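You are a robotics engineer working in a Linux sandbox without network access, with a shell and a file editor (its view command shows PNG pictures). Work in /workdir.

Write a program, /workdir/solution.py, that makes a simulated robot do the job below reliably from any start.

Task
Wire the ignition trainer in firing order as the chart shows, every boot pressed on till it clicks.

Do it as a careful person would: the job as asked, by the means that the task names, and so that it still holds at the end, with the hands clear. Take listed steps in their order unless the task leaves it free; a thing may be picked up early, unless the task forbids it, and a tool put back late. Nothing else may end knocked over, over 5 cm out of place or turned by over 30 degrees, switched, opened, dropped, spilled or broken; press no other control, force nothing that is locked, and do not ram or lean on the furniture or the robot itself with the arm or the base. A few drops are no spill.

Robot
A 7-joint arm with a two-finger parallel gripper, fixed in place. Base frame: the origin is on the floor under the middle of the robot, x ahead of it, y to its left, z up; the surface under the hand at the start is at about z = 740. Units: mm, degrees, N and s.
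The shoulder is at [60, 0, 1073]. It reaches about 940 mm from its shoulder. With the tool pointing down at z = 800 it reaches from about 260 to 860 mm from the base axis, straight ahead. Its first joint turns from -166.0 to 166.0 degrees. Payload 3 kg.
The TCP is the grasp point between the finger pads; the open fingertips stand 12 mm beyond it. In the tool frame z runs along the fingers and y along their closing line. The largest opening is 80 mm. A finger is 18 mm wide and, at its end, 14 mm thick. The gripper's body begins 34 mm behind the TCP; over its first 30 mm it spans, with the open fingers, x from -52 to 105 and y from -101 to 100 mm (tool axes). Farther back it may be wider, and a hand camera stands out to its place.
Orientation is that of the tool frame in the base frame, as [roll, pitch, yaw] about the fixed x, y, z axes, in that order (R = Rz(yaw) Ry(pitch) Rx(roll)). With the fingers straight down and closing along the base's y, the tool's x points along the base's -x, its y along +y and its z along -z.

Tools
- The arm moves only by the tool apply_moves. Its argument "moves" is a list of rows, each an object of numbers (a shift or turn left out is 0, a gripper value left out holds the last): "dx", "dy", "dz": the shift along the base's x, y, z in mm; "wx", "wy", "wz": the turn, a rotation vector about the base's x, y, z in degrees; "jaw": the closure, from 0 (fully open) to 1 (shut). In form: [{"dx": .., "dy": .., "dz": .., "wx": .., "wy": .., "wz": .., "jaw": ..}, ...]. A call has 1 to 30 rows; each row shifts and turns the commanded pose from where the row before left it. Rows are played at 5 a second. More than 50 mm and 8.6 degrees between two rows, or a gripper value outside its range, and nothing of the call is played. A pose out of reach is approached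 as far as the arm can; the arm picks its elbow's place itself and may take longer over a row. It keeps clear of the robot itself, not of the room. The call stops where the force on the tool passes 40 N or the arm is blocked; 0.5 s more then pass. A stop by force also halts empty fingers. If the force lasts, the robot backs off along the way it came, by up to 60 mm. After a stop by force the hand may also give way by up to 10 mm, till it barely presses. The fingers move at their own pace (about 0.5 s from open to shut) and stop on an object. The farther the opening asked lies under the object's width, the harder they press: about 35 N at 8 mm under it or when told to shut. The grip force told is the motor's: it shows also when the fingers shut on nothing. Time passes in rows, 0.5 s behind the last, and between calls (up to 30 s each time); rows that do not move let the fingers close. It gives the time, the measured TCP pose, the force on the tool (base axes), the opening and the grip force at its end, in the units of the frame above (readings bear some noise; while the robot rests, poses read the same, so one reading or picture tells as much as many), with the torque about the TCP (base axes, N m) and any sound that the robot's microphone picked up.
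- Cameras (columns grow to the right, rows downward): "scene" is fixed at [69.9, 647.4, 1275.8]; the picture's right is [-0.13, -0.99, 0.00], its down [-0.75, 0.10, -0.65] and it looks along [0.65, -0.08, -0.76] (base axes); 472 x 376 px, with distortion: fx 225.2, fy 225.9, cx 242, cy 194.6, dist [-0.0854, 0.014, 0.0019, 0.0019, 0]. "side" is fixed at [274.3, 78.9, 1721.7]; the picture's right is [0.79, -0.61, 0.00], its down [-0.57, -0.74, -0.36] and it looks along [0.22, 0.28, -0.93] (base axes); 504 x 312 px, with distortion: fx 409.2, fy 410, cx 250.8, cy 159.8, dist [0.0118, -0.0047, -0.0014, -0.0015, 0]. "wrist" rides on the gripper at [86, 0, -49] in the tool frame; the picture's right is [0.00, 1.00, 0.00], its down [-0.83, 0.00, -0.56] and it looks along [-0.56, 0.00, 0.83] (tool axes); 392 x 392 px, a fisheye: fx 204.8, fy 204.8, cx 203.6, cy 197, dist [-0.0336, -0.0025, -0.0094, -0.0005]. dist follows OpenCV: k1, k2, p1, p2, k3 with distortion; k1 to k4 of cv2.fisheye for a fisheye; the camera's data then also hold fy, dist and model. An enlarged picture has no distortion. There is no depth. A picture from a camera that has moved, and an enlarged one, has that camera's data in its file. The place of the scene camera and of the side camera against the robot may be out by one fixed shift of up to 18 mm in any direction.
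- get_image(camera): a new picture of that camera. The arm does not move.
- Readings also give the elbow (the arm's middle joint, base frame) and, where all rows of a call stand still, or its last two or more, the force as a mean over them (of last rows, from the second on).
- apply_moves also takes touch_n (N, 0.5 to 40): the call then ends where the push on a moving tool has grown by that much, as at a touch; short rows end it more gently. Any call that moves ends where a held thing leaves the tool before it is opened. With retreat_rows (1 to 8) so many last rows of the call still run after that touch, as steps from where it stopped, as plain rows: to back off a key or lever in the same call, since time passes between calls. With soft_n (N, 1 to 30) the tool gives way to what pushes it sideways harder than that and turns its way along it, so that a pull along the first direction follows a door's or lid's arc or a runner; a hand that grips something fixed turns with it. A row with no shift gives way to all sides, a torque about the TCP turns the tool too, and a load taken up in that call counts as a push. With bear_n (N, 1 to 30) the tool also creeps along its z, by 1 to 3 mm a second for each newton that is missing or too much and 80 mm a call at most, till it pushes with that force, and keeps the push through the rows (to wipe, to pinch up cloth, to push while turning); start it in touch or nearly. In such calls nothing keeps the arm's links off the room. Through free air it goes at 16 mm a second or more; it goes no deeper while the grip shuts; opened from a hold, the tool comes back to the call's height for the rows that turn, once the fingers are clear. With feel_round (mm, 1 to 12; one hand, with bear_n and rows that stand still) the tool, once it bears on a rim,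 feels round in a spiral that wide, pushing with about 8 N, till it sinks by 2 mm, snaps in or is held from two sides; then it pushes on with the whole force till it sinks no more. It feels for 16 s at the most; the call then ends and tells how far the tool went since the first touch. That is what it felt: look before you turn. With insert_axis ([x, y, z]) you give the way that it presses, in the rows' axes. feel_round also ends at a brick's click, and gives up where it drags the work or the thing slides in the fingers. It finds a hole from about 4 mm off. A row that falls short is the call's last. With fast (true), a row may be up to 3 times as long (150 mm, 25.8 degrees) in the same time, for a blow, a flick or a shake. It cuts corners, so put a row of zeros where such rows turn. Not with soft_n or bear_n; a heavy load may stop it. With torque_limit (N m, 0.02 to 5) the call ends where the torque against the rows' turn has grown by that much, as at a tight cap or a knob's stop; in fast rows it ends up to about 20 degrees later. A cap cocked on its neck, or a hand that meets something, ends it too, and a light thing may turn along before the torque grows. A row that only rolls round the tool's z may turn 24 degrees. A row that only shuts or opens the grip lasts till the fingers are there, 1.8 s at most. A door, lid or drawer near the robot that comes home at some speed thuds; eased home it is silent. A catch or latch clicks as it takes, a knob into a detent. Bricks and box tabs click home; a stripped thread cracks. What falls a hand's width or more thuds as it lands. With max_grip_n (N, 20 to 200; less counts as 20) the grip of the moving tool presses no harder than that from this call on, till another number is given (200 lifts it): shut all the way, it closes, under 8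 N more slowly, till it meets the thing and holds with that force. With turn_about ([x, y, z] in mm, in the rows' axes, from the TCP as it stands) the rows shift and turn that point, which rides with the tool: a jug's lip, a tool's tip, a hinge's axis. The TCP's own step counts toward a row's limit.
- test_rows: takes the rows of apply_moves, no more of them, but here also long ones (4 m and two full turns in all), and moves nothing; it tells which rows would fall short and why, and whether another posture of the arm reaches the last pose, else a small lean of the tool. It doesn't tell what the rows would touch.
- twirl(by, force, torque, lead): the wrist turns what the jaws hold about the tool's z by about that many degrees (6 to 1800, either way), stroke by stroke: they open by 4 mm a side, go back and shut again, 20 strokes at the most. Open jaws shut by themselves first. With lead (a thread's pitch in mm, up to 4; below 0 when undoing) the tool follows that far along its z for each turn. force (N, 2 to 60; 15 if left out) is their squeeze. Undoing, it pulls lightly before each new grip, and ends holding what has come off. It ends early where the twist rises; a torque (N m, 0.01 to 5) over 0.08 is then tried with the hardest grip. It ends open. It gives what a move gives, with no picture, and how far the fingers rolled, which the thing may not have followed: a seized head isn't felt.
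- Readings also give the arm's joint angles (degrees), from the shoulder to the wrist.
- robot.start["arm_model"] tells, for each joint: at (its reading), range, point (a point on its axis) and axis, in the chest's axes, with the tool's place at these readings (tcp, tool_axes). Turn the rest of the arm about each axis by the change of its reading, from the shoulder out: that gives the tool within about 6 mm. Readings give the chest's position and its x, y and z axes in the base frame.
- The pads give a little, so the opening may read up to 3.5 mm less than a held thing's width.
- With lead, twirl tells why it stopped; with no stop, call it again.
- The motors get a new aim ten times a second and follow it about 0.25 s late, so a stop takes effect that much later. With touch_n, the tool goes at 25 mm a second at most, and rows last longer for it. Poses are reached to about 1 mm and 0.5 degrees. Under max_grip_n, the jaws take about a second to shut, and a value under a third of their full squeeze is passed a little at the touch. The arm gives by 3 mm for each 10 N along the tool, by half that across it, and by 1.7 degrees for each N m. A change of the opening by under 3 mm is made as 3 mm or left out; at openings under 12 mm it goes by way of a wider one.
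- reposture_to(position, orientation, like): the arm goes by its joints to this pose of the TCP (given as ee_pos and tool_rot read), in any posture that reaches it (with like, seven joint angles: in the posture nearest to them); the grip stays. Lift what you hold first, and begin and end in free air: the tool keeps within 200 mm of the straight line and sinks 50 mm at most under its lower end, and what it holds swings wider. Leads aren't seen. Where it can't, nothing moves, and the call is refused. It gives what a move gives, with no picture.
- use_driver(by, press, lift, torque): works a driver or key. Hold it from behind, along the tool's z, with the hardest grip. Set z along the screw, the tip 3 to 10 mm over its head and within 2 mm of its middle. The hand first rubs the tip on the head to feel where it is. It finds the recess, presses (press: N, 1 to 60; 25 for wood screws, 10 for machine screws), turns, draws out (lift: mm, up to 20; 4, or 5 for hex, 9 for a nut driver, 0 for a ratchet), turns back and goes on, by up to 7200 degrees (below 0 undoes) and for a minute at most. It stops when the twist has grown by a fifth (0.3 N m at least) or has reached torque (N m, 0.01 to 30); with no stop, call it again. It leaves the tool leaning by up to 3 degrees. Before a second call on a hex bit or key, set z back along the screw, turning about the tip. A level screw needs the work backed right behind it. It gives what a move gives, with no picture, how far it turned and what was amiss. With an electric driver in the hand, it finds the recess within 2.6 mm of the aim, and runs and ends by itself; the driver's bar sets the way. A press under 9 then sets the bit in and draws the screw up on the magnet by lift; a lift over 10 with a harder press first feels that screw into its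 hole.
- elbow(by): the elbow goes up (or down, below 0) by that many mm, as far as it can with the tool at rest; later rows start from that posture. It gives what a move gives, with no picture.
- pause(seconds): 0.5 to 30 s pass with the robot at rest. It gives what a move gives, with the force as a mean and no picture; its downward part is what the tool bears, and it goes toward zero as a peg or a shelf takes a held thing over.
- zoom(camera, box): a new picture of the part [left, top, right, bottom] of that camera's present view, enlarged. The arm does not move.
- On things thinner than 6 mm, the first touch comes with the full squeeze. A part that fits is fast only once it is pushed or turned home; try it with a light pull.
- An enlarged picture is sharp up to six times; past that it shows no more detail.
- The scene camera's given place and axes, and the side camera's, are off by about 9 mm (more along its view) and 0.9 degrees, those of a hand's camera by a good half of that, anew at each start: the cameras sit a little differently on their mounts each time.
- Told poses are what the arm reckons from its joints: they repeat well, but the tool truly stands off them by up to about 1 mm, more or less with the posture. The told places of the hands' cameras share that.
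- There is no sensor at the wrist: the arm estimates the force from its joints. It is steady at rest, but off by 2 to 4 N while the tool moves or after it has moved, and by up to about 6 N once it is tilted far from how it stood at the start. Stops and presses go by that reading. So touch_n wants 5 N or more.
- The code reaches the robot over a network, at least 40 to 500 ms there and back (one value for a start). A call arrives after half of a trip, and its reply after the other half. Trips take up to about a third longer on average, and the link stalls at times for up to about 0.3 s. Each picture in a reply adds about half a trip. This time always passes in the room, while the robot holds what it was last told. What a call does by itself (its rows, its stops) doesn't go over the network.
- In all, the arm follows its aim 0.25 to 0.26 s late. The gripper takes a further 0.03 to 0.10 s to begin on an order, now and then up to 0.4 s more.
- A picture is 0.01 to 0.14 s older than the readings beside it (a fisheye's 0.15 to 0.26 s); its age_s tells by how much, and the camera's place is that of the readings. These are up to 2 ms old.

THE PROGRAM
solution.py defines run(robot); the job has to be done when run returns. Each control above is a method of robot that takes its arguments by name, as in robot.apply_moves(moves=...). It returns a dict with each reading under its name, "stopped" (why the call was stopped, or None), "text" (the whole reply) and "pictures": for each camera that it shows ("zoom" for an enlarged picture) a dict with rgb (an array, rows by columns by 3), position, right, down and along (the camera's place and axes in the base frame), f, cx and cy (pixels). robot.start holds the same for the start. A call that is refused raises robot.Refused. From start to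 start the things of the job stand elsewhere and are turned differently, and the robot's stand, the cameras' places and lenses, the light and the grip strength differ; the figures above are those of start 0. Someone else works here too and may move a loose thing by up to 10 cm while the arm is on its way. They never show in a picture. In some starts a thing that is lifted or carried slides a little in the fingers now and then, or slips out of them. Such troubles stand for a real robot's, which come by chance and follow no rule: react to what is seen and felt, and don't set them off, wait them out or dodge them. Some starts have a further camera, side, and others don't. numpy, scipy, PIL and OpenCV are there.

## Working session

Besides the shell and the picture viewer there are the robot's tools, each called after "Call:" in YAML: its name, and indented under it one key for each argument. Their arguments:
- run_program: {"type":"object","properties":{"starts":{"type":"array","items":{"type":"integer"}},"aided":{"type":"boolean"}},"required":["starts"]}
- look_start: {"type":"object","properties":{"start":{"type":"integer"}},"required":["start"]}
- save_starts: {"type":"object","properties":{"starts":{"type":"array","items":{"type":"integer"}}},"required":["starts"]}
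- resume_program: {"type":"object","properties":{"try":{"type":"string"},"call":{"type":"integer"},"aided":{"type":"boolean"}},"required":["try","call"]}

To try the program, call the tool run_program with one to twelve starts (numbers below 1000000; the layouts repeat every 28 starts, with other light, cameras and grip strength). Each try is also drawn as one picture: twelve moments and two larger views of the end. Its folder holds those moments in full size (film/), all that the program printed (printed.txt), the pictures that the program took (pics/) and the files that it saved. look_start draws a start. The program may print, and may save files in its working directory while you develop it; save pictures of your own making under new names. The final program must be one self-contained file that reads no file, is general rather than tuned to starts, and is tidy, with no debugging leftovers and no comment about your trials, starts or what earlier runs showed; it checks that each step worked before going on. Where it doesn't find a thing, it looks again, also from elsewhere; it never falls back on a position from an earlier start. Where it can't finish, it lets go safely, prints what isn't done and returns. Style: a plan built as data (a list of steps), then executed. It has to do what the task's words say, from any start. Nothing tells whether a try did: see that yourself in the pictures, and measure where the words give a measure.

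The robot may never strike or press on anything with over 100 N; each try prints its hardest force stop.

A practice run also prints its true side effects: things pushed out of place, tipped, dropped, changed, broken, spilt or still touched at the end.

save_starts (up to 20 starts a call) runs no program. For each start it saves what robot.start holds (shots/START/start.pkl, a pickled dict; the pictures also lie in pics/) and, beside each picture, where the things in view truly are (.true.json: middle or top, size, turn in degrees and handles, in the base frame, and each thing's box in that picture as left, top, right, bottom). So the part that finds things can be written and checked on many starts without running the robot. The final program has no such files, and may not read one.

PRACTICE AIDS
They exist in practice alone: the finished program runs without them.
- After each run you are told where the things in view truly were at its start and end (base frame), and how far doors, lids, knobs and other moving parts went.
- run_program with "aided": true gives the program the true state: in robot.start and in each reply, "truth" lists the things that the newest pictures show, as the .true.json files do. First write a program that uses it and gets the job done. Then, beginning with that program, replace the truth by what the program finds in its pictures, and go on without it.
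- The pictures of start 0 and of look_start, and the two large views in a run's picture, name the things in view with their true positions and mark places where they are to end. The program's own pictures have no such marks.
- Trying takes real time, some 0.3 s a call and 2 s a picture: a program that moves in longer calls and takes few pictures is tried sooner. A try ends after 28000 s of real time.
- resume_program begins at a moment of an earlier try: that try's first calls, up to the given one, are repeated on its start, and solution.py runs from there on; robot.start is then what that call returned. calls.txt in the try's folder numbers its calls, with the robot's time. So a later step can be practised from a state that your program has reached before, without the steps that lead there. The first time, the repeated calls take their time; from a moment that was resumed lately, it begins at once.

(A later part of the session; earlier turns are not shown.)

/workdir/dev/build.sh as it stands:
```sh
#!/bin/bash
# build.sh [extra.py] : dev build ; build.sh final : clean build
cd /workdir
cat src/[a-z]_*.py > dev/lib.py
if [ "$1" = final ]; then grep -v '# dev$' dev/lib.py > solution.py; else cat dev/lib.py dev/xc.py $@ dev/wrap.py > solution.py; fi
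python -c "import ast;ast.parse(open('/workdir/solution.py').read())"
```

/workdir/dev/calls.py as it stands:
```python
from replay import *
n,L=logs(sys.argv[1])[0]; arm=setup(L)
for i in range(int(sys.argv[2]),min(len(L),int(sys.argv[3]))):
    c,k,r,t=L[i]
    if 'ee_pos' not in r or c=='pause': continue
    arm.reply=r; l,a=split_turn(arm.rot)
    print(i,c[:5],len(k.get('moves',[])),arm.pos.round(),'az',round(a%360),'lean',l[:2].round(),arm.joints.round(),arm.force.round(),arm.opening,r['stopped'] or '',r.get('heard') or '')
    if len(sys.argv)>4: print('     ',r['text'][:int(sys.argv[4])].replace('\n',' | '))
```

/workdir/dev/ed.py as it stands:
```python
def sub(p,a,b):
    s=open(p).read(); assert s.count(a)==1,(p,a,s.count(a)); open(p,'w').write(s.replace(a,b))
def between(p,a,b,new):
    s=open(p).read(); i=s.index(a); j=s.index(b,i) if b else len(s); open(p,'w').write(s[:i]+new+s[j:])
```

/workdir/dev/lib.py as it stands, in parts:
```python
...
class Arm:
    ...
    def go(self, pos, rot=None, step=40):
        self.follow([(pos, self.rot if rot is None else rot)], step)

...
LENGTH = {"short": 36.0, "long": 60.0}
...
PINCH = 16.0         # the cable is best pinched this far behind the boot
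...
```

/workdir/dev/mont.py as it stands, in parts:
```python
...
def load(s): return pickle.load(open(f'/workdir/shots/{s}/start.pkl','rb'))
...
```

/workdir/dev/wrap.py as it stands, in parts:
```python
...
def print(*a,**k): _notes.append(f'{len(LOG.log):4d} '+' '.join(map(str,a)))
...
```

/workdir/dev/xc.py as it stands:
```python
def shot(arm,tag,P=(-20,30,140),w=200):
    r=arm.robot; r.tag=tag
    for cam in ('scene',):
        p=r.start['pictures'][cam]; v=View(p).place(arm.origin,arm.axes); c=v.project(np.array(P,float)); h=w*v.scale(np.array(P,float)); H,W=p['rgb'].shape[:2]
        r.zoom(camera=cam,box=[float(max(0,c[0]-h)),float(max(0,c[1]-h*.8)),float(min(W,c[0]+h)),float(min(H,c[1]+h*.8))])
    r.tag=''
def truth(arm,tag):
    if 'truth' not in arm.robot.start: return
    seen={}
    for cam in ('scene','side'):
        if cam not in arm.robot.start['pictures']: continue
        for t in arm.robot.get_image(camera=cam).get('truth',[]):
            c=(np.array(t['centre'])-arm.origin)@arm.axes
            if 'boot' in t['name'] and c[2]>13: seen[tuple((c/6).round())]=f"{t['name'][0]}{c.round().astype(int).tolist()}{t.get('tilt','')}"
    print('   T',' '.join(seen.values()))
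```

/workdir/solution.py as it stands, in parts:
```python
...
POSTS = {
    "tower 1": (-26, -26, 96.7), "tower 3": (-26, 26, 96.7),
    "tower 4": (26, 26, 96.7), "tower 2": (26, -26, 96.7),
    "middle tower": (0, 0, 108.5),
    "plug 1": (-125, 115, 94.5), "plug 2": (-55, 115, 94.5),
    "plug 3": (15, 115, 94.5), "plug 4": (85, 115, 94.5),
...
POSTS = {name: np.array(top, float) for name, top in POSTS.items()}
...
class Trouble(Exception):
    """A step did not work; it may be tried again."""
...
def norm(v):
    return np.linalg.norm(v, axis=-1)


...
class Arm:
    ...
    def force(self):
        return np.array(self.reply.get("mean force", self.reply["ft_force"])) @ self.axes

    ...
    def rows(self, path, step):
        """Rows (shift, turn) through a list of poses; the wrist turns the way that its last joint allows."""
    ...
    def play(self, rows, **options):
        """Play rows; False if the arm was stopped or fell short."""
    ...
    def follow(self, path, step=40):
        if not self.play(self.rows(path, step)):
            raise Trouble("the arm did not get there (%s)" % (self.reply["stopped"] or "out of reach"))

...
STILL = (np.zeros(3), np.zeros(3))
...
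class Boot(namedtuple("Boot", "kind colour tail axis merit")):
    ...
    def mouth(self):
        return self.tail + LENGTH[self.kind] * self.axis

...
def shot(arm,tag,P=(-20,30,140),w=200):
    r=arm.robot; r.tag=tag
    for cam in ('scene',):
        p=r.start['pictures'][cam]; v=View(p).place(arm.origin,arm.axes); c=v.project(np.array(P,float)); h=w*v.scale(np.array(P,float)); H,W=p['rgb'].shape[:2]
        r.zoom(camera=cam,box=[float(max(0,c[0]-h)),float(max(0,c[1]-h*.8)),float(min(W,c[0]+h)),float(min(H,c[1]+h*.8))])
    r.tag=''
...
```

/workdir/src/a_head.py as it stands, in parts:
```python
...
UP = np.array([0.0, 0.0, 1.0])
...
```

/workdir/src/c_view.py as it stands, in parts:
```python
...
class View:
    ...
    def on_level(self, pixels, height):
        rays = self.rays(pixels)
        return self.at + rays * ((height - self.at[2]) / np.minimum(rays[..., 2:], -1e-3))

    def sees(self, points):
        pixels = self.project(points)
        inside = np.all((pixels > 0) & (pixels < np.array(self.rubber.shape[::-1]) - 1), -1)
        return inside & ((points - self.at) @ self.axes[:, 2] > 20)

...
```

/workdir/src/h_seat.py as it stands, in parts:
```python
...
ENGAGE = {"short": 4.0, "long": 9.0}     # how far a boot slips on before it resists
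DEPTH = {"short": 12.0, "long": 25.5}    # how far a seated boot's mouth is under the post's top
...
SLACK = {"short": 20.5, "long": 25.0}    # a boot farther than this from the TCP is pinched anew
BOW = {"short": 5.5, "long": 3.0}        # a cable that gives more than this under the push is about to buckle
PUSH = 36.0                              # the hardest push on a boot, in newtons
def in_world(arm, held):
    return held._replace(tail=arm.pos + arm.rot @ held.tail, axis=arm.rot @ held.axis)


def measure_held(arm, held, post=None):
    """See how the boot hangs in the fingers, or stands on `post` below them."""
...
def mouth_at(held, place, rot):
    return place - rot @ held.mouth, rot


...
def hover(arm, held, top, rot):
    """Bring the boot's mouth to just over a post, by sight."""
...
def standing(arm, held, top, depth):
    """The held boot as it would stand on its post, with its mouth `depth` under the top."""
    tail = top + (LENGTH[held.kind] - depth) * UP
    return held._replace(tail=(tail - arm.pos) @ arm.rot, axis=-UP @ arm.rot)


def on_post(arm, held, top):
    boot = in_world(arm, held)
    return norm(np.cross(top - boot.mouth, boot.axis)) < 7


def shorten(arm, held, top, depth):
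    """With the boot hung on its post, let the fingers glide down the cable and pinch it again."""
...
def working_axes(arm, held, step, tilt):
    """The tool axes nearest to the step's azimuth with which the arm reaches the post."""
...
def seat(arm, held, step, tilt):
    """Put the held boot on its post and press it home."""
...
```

```bash
cd /workdir && python dev/calls.py 045_start1606 471 484; python dev/calls.py 045_start1505 300 312; python - <<'EOF'
import pickle,cv2,numpy as np
ims=[]
for r,idx in (('045_start1505',range(300,312)),('045_start1606',range(472,484))):
    L=pickle.load(open(f'runs/{r}/log.pkl','rb'))
    for i in idx:
        n,k,rep,tag=L[i]
        if n=='zoom':
            im=cv2.resize(rep['pictures']['zoom']['rgb'],(320,320))[...,::-1].copy()
        else: continue
        im=(255*(im/255.)**0.7).astype(np.uint8)
        cv2.putText(im,f'{r[9:]} {i} {tag}',(5,20),0,0.6,(0,255,255),1); ims.append(im)
while len(ims)%5: ims.append(ims[0]*0)
cv2.imwrite('view/a.png',np.vstack([np.hstack(ims[k:k+5]) for k in range(0,len(ims),5)]))
EOF
```

```text
471 apply 2 [ 97. 115. 147.] az 20 lean [-4. 51.] [  16.   63.   15.   54.   32.   89. -137.] [-2.  1. 10.] 5.5  
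476 apply 1 [ 97. 115. 149.] az 20 lean [-4. 51.] [  16.   62.   15.   54.   32.   89. -137.] [-1.  0. -1.] 14.6  
477 apply 2 [ 87. 115. 142.] az 19 lean [-4. 50.] [  16.   62.   15.   56.   31.   87. -137.] [ 1. -2.  1.] 14.7  
478 apply 1 [ 86. 115. 142.] az 19 lean [-5. 50.] [  16.   62.   15.   56.   31.   87. -136.] [ 1. -2.  2.] 10.6  snap
480 apply 5 [ 85. 115. 186.] az 19 lean [-4. 50.] [  16.   58.   16.   57.   32.   89. -135.] [-1.  1. -2.] 5.7  pop
483 apply 2 [ 97. 102. 188.] az 15 lean [-2. 55.] [  12.   56.   17.   62.   35.   89. -135.] [ 0.  1. -2.] 5.7  
304 apply 1 [ 25. 114. 154.] az 16 lean [-2. 57.] [   2.   61.   23.   60.   28.   92. -138.] [-1. -1.  1.] 14.2  
305 apply 2 [ 14. 113. 141.] az 15 lean [-3. 57.] [   3.   61.   23.   62.   28.   90. -139.] [ 1. -2.  3.] 14.2  
306 apply 1 [ 14. 113. 141.] az 15 lean [-3. 57.] [   3.   61.   23.   62.   28.   90. -138.] [ 1. -3.  3.] 10.3  
308 apply 5 [ 14. 113. 186.] az 15 lean [-3. 56.] [   2.   57.   24.   63.   28.   92. -136.] [-1. -2. -2.] 5.8  
311 apply 2 [ 19. 101. 184.] az 17 lean [-3. 62.] [  -1.   59.   25.   63.   31.   96. -139.] [-0. -1. -0.] 5.8  
```

View /workdir/view/a.png

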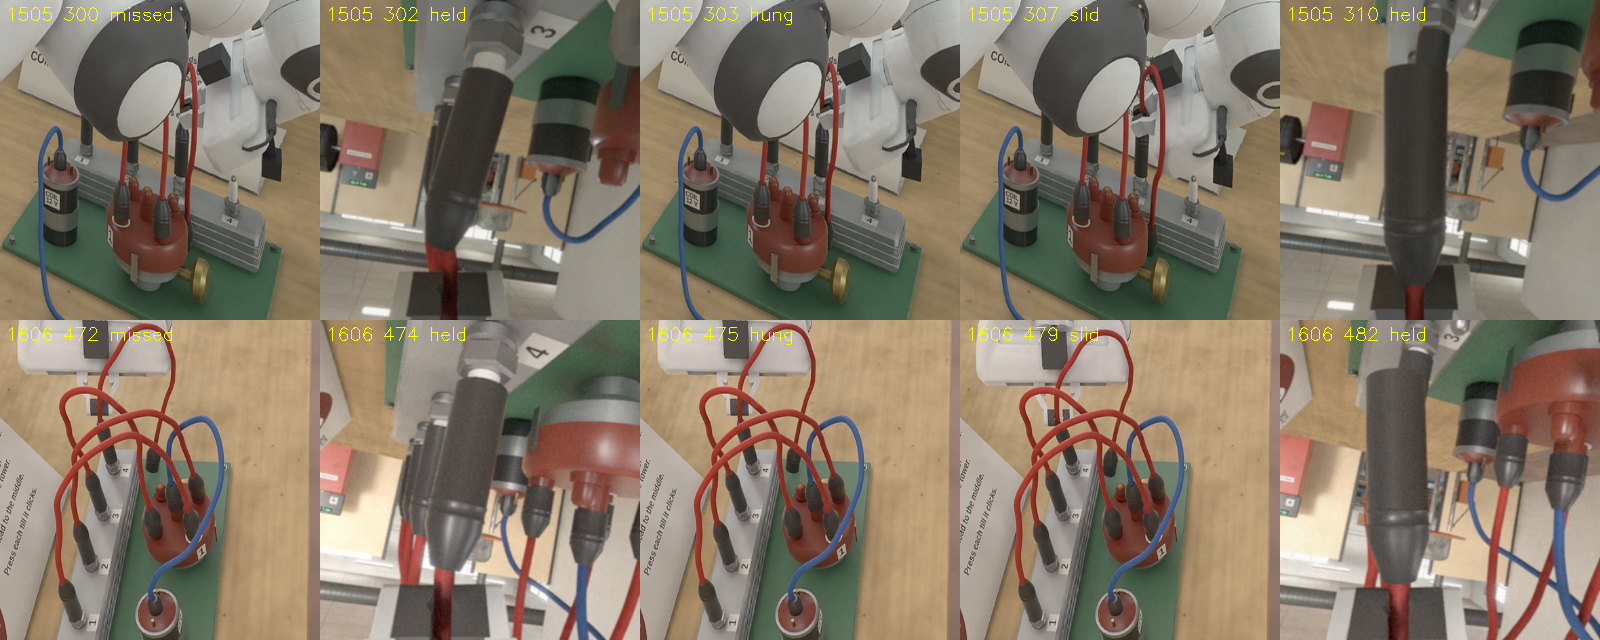

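```bash
cd /workdir && python - <<'EOF'
import pickle,numpy as np
np.set_printoptions(suppress=True,precision=1)
for r,idx in (('045_start1505',range(296,309)),('045_start1606',range(468,481))):
    L=pickle.load(open(f'runs/{r}/log.pkl','rb'))
    for i in idx:
        n,k,rep,tag=L[i]
        if n=='apply_moves':
            print(i,np.array([sum(m.get(a,0) for m in k['moves']) for a in ('dx','dy','dz')]),np.array(rep['ee_pos']),rep['ft_force'],rep['grip_width'])
        elif n=='pause': print(i,'pause',np.array(rep['ee_pos']),rep['ft_force'])
EOF
grep calibrated runs/045_start1505/notes.txt runs/045_start1606/notes.txt; sed -n '/^def shorten/,/^def working/p' src/h_seat.py
```

```text
296 [ 0.  0. -3.] [668.9 324.1 890.7] [-1.2, -0.8, 16.7] 5.0
297 [ 0.  0. -3.] [669.2 324.1 889. ] [-1.9, -2.2, 19.9] 5.0
298 [ 0.  0. -3.] [669.4 323.5 887.4] [-3.7, -3.0, 23.1] 5.0
299 [ 0.   0.  11.1] [668.9 323.6 892.4] [-0.2, 0.4, 9.1] 5.0
301 pause [668.9 323.5 892.5] [-0.2, 0.5, 9.0]
304 [0 0 0] [669.7 324.3 895.3] [-1.8, -0.3, 0.6] 14.2
305 [-6.3  7.6 -6.1] [661.8 331.3 881.9] [-0.5, -1.8, 2.7] 14.2
306 [0 0 0] [661.6 330.9 881.9] [-1.6, -3.4, 2.6] 10.3
308 [ 0.   0.  45.5] [661.3 331.5 927.6] [-2.6, -0.5, -1.8] 5.8
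468 [ 0.   0.  -1.5] [653.7 415.4 885.5] [-3.1, 0.1, 30.0] 5.5
469 [ 0.   0.  -1.5] [653.4 415.1 884.6] [-2.4, 0.4, 30.7] 5.5
470 [ 0.   0.  -1.5] [653.8 415.3 883.5] [-4.3, -0.4, 32.5] 5.5
471 [ 0.   0.  17.5] [651.4 414.6 888.1] [-1.0, 1.8, 10.1] 5.5
473 pause [651.4 414.4 888.1] [-1.5, 1.8, 10.2]
476 [0 0 0] [651.1 414.7 889.8] [-0.3, 0.9, -1.0] 14.6
477 [-8.3  8.8 -0.8] [643.9 422.1 882.9] [-0.4, -2.1, 0.7] 14.7
478 [0 0 0] [643.4 422.3 882.8] [-0.7, -2.5, 2.2] 10.6
480 [ 0.   0.  45.5] [643.2 423.2 927.5] [0.3, 1.1, -1.8] 5.7
runs/045_start1505/notes.txt:  26 calibrated 28 0.47678017670625533 [-2.75  1.84  0.61  0.06 -0.22  0.16] [571.6 261.  741.2] -44.90962678077017
runs/045_start1606/notes.txt:  26 calibrated 24 0.7214376053234681 [-3.45  4.46  3.5  -0.09  0.21  0.22] [501.4 402.1 741. ] -44.954219763986465
def shorten(arm, held, top, depth):
    """With the boot hung on its post, let the fingers glide down the cable and pinch it again."""
    shot(arm, "hung")  # dev
    arm.open_to(14)
    arm.go(top + (LENGTH[held.kind] - depth + PINCH) * UP, step=8)
    arm.open_to(0)
    shot(arm, "slid")  # dev
    return measure_held(arm, standing(arm, held, top, depth), top)


def working_axes(arm, held, step, tilt):
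```

```bash
cd /workdir && cat > dev/t40.py <<'EOF'
import pickle,glob,sys,collections
for f in sorted(sum([glob.glob(f'runs/{r}_*/log.pkl') for r in sys.argv[1].split(',')],[])):
    L=pickle.load(open(f,'rb')); out=[]
    notes=open(f.replace('log.pkl','notes.txt')).read().split('\n')
    insnap={int(l.split()[0])-1 for l in notes if 'snap' in l}
    for i,(n,k,rep,tag) in enumerate(L):
        h=rep.get('heard') if isinstance(rep,dict) else None
        if h and i not in insnap: out.append((i,n,str(h)[:40]))
    if out: print(f.split('/')[1],out)
EOF
python dev/t40.py 036,037,039,040,045
```

```text
036_start12 [(249, 'apply_moves', 'pop'), (649, 'apply_moves', 'pop')]
036_start16 [(558, 'apply_moves', 'pop')]
039_start12345 [(327, 'apply_moves', 'thud')]
039_start3456 [(295, 'apply_moves', 'thud')]
039_start777777 [(295, 'apply_moves', 'thud')]
040_start198 [(289, 'apply_moves', 'pop'), (291, 'apply_moves', 'thud, thud')]
045_start1606 [(478, 'apply_moves', 'snap'), (480, 'apply_moves', 'pop')]
```

```bash
cd /workdir && PYTHONPATH=dev:$PYTHONPATH python - <<'EOF'
from ed import *
sub('src/h_seat.py','''    arm.go(top + (LENGTH[held.kind] - depth + PINCH) * UP, step=8)
''','''    for rise in (8, 0):
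        arm.go(top + (LENGTH[held.kind] - depth + PINCH + rise) * UP, step=8)
''')
EOF
python - <<'EOF'
import pickle,glob,cv2,numpy as np
by={}
for f in sorted(glob.glob('runs/03[5-9]_*/log.pkl')+glob.glob('runs/04[05]_*/log.pkl')):
    s=int(f.split('start')[1].split('/')[0]); by[s%28]=f
print(sorted(by), len(by))
ims=[]
for k in sorted(by):
    f=by[k]; L=pickle.load(open(f,'rb')); notes=open(f.replace('log.pkl','notes.txt')).read().split('\n')
    c=[int(l.split()[0]) for l in notes if ' chart ' in l][0]-1
    z=[i for i in range(c) if L[i][0]=='zoom']
    cap=L[z[-5]][2]['pictures']['zoom']['rgb']; ch=L[c][2]['pictures']['zoom']['rgb']
    ch=ch[::-1,::-1]; h,w=ch.shape[:2]
    im=np.hstack([cv2.resize(cap,(150,150),interpolation=cv2.INTER_AREA),cv2.resize(ch[int(.1*h):int(.7*h),int(.1*w):int(.9*w)],(200,150),interpolation=cv2.INTER_AREA)])[...,::-1].copy()
    cv2.putText(im,str(k),(3,14),0,0.5,(0,255,255),1); ims.append(im)
while len(ims)%5: ims.append(ims[0]*0)
cv2.imwrite('view/a.png',np.vstack([np.hstack(ims[k:k+5]) for k in range(0,len(ims),5)]))
EOF
```

```text
[0, 1, 2, 3, 4, 5, 6, 7, 8, 9, 10, 11, 12, 13, 14, 15, 16, 17, 18, 19, 20, 21, 22, 23, 24, 25, 26, 27] 28
```

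View /workdir/view/a.png

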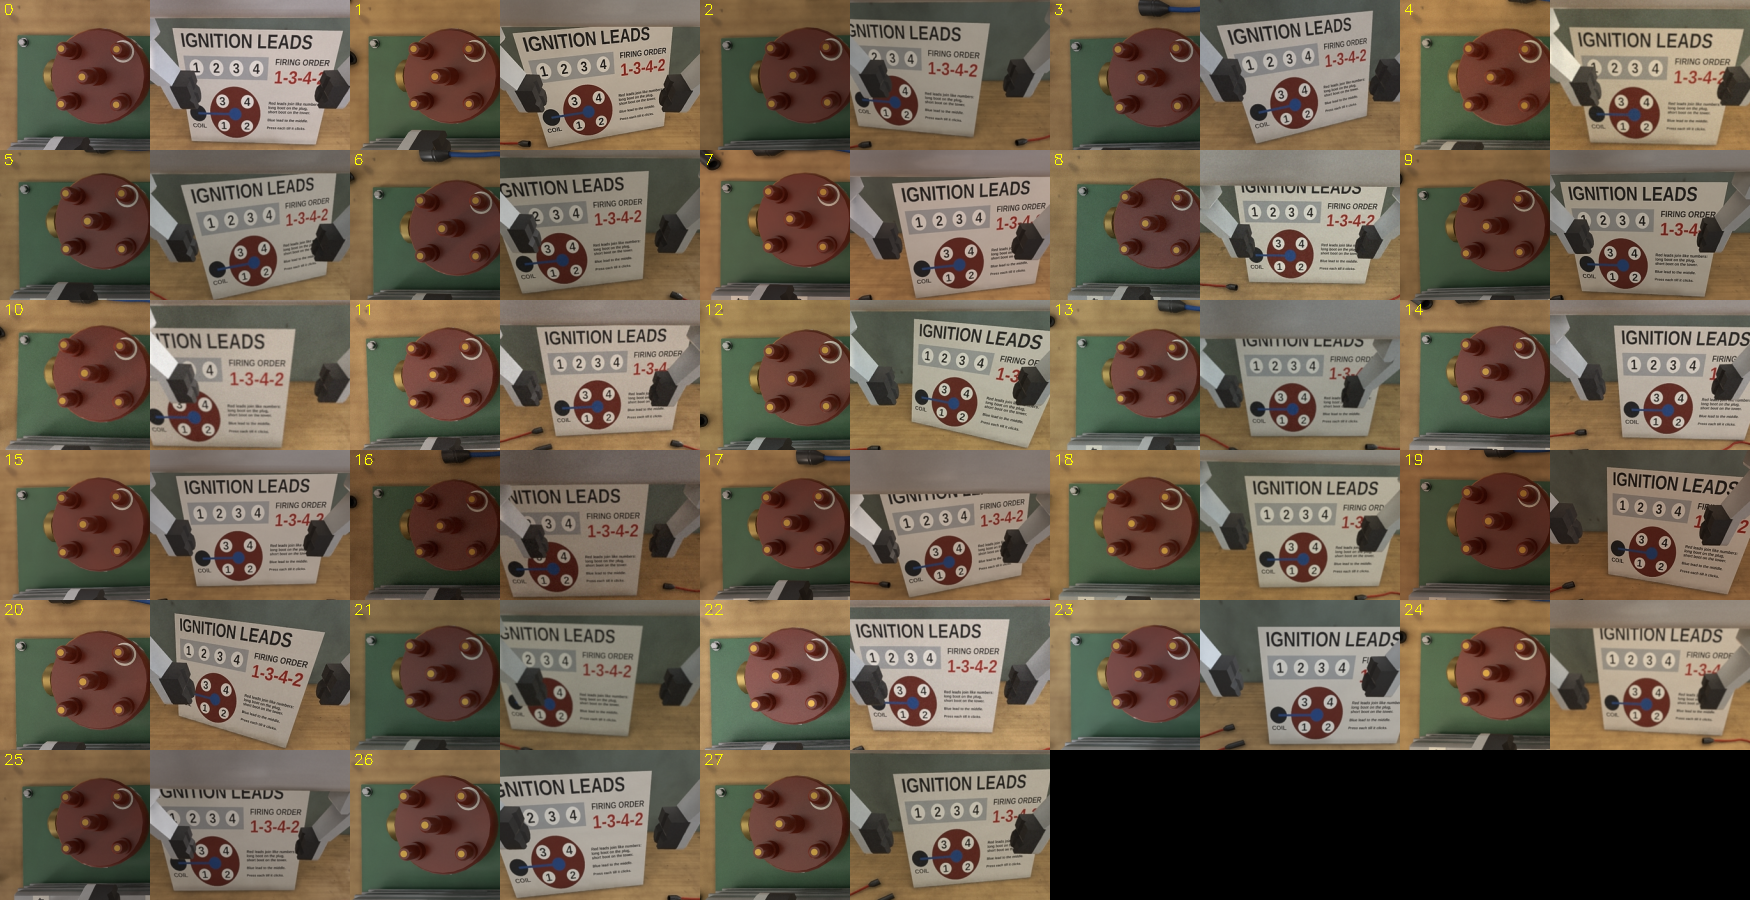

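```bash
cd /workdir && cat > dev/t41.py <<'EOF'
import sys; sys.argv=[sys.argv[0],'035,036,037,038,039,040,045']
src=open('/workdir/dev/t35.py').read().split('print(len(rows))')[0]; exec(src)
for kind,D in (('plug',25.5),('tower',12)):
    R=[r for r in rows if kind in r[1]]
    out=[]
    for n,s,h,d,ok in R:
        m=d[:,0]<D*0.4
        out.append((d[m,3].max() if m.any() else 0,n,s,ok,d[:,0].round().tolist(),d[:,3].round().tolist()))
    for o in sorted(out)[::-1][:9]: print(*o)
    print()
EOF
python dev/t41.py
```

```text
2.4 037_start34 plug 3 True [10.0, 13.0, 15.0, 17.0, 19.0, 21.0, 22.0, 24.0, 26.0] [2.0, 4.0, 6.0, 7.0, 10.0, 13.0, 16.0, 20.0, 20.0]
2.2 038_start56 plug 4 True [10.0, 13.0, 15.0, 17.0, 19.0, 20.0, 21.0, 22.0, 26.0] [2.0, 4.0, 7.0, 8.0, 10.0, 13.0, 16.0, 19.0, 20.0]
1.7 037_start36 plug 4 True [10.0, 13.0, 15.0, 17.0, 20.0, 20.0, 22.0, 23.0, 27.0, 28.0, 30.0, 31.0] [2.0, 4.0, 6.0, 7.0, 10.0, 12.0, 15.0, 18.0, 18.0, 20.0, 25.0, 25.0]
1.5 038_start55 plug 3 True [10.0, 13.0, 15.0, 17.0, 20.0, 22.0, 23.0, 23.0, 26.0] [2.0, 3.0, 5.0, 7.0, 8.0, 11.0, 14.0, 18.0, 20.0]
1.4 039_start999998 plug 4 True [10.0, 13.0, 15.0, 17.0, 19.0, 21.0, 22.0, 23.0, 27.0] [1.0, 3.0, 6.0, 8.0, 10.0, 15.0, 17.0, 22.0, 19.0]
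1.2 039_start1004 plug 4 True [10.0, 13.0, 14.0, 17.0, 19.0, 20.0, 21.0, 22.0, 25.0, 28.0] [1.0, 3.0, 6.0, 8.0, 8.0, 11.0, 15.0, 18.0, 18.0, 18.0]
1.0 045_start1707 plug 1 True [10.0, 12.0, 14.0, 17.0, 18.0, 20.0, 21.0, 23.0, 27.0] [1.0, 4.0, 7.0, 8.0, 11.0, 14.0, 17.0, 20.0, 20.0]
0.7 039_start12345 plug 1 True [10.0, 13.0, 14.0, 18.0, 19.0, 20.0, 21.0, 23.0, 26.0] [1.0, 3.0, 5.0, 6.0, 9.0, 11.0, 14.0, 18.0, 17.0]
0.7 036_start22 plug 1 True [10.0, 12.0, 14.0, 17.0, 18.0, 19.0, 21.0, 25.0] [1.0, 5.0, 8.0, 8.0, 12.0, 16.0, 20.0, 19.0]

35.1 045_start1404 tower 4 False [1.0, 2.0, 2.0, 2.0, 2.0, 2.0, 3.0, 17.0, 18.0] [12.0, 16.0, 24.0, 26.0, 31.0, 33.0, 35.0, 20.0, 8.0]
30.5 040_start227 tower 4 False [2.0, 2.0, 2.0, 3.0, 3.0, 4.0, 6.0, 18.0, 21.0, 23.0] [11.0, 17.0, 24.0, 27.0, 28.0, 30.0, 30.0, 3.0, 3.0, 5.0]
21.0 038_start61 middle tower True [2.0, 4.0, 6.0, 7.0] [16.0, 21.0, 24.0, 25.0]
15.6 037_start41 middle tower True [2.0, 7.0, 8.0, 10.0, 11.0, 12.0, 15.0] [16.0, 10.0, 13.0, 17.0, 23.0, 24.0, 24.0]
9.4 045_start1404 tower 4 True [4.0, 4.0, 6.0, 9.0, 11.0] [5.0, 9.0, 14.0, 15.0, 18.0]
8.9 039_start2022 middle tower True [4.0, 6.0, 8.0, 10.0, 11.0, 15.0] [9.0, 12.0, 16.0, 19.0, 23.0, 16.0]
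8.5 036_start12 tower 1 True [4.0, 6.0, 8.0, 9.0, 11.0, 13.0] [8.0, 9.0, 15.0, 18.0, 20.0, 22.0]
8.0 045_start1101 tower 3 True [4.0, 6.0, 7.0, 8.0, 10.0, 11.0] [8.0, 12.0, 16.0, 20.0, 26.0, 25.0]
7.6 037_start34 tower 4 True [4.0, 6.0, 8.0, 9.0, 13.0] [8.0, 11.0, 16.0, 21.0, 18.0]
```

```bash
cd /workdir && PYTHONPATH=dev:$PYTHONPATH python - <<'EOF'
from ed import *
p='src/h_seat.py'
between(p,"def press(arm","def hover(",'''def on_post(arm, held, top):
    boot = in_world(arm, held)
    return norm(np.cross(top - boot.mouth, boot.axis)) < 7


def press(arm, held, top, give):
    """Slip the boot over its post, stand it straight and push: "clicked", "missed" or "stalled".

    It stalls when the push is at its hardest, or the cable has given by more than `give`.
    """
    if not on_post(arm, held, top):
        return "missed"
    boot, start, outcome = in_world(arm, held), arm.pos, None
    engaged = top - ENGAGE[held.kind] * UP - boot.mouth
    asked = engaged + (boot.mouth - boot.tail) * [1, 1, 0] - 2 * UP
    arm.play(arm.rows([(start + engaged, arm.rot), (start + asked, arm.rot)], 2.5) + [STILL] * 2)
    while outcome is None:
        depth, push = top[2] - in_world(arm, held).mouth[2], arm.force[2]
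        print("   ", round(depth, 1), arm.force.round(1), arm.opening, arm.reply.get("heard", ""))  # dev
        if "snap" in str(arm.reply.get("heard")):
            outcome = "clicked"
        elif depth < ENGAGE[held.kind] and (push > 22 or arm.reply["stopped"]):
            outcome = "missed"
        elif push > PUSH or arm.reply["stopped"] or depth > DEPTH[held.kind] + give:
            outcome = "stalled"
        else:
            step = -(3.0 if push < 22 else 1.5) * UP
            arm.play([(step / 2, np.zeros(3))] * 2 + [STILL] * 2)
            asked = asked + step
    if not arm.reply["stopped"]:
        arm.play([((arm.pos - start - asked) * UP / 2, np.zeros(3))] * 2)
    return outcome


''')
between(p,"def on_post(arm, held, top):\n    boot = in_world(arm, held)\n    return norm(np.cross(top - boot.mouth, boot.axis)) < 7\n\n\ndef shorten","def shorten","")
between(p,"def seat(arm","def bend_forward",'''def seat(arm, held, step, tilt):
    """Put the held boot on its post and press it home; each further go is from a little to one side."""
    top, engage, depth = POSTS[step.post], ENGAGE[held.kind], DEPTH[held.kind]
    for aside in (0, -5, 5):
        held = measure_held(arm, held)
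        _, rot = working_axes(arm, held, step._replace(azimuth=step.azimuth + aside), tilt)
        held = hover(arm, held, top, rot)
        if norm(held.tail) > SLACK[held.kind]:
            arm.follow([mouth_at(held, top - (engage + 2) * UP, arm.rot)], step=3)
            held = shorten(arm, held, top, engage)
        outcome = press(arm, held, top, BOW[held.kind])
        if outcome != "clicked": print("  missed", outcome); shot(arm, "missed")  # dev
        if outcome == "stalled":
            # A boot that is nearly home needs a stiffer hold, right over it.
            with suppress(Trouble):
                held = measure_held(arm, standing(arm, held, top, depth - 3), top)
                if on_post(arm, held, top):
                    held = shorten(arm, held, top, depth - 3)
                    outcome = press(arm, held, top, 10)
        if outcome == "clicked":
            return
        arm.go(arm.pos + (depth + 20) * UP, step=10)
    raise Trouble("the boot did not click")


''')
EOF
grep -n "^def \|^class " src/h_seat.py; dev/build.sh final; wc -l solution.py; awk 'length>118{print FILENAME": "FNR": "length}' solution.py; python -m pyflakes solution.py 2>&1 | head; python - <<'EOF'
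import ast,re
s=open('/workdir/solution.py').read(); t=ast.parse(s)
names=[n.name for n in ast.walk(t) if isinstance(n,(ast.FunctionDef,ast.ClassDef))]
for n in t.body:
    if isinstance(n,ast.Assign):
        names+=[x.id for tt in n.targets for x in ast.walk(tt) if isinstance(x,ast.Name)]
    if isinstance(n,(ast.Import,ast.ImportFrom)): names+=[a.asname or a.name for a in n.names]
print([n for n in names if len(re.findall(r'\b'+n+r'\b',s))<2])
print([l for l in s.split('\n') if re.search(r'print|shot|truth|tag\b|dev',l)])
EOF
```

```text
11:def in_world(arm, held):
15:def measure_held(arm, held, post=None):
54:def upright(held, azimuth, tilt=(0, 0)):
65:def mouth_at(held, place, rot):
69:def on_post(arm, held, top):
74:def press(arm, held, top, give):
103:def hover(arm, held, top, rot):
114:def standing(arm, held, top, depth):
120:def shorten(arm, held, top, depth):
131:def working_axes(arm, held, step, tilt):
142:def seat(arm, held, step, tilt):
167:def bend_forward(arm):
174:def let_go(arm, distance):
1257 solution.py
python3.13: No module named pyflakes
['run', 'on_level']
['            print("setback:", trouble)', '            print("setback:", trouble)', '        print("Not done: no boot is seated on", ", ".join(step.post for step in left))', '        print("All nine boots clicked and were seen on their posts.")']
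```

```bash
cd /workdir && PYTHONPATH=dev:$PYTHONPATH python - <<'EOF'
from ed import *
between('src/c_view.py',"    def on_level(","    def sees(","")
EOF
dev/build.sh
```

```text
(no output)
```

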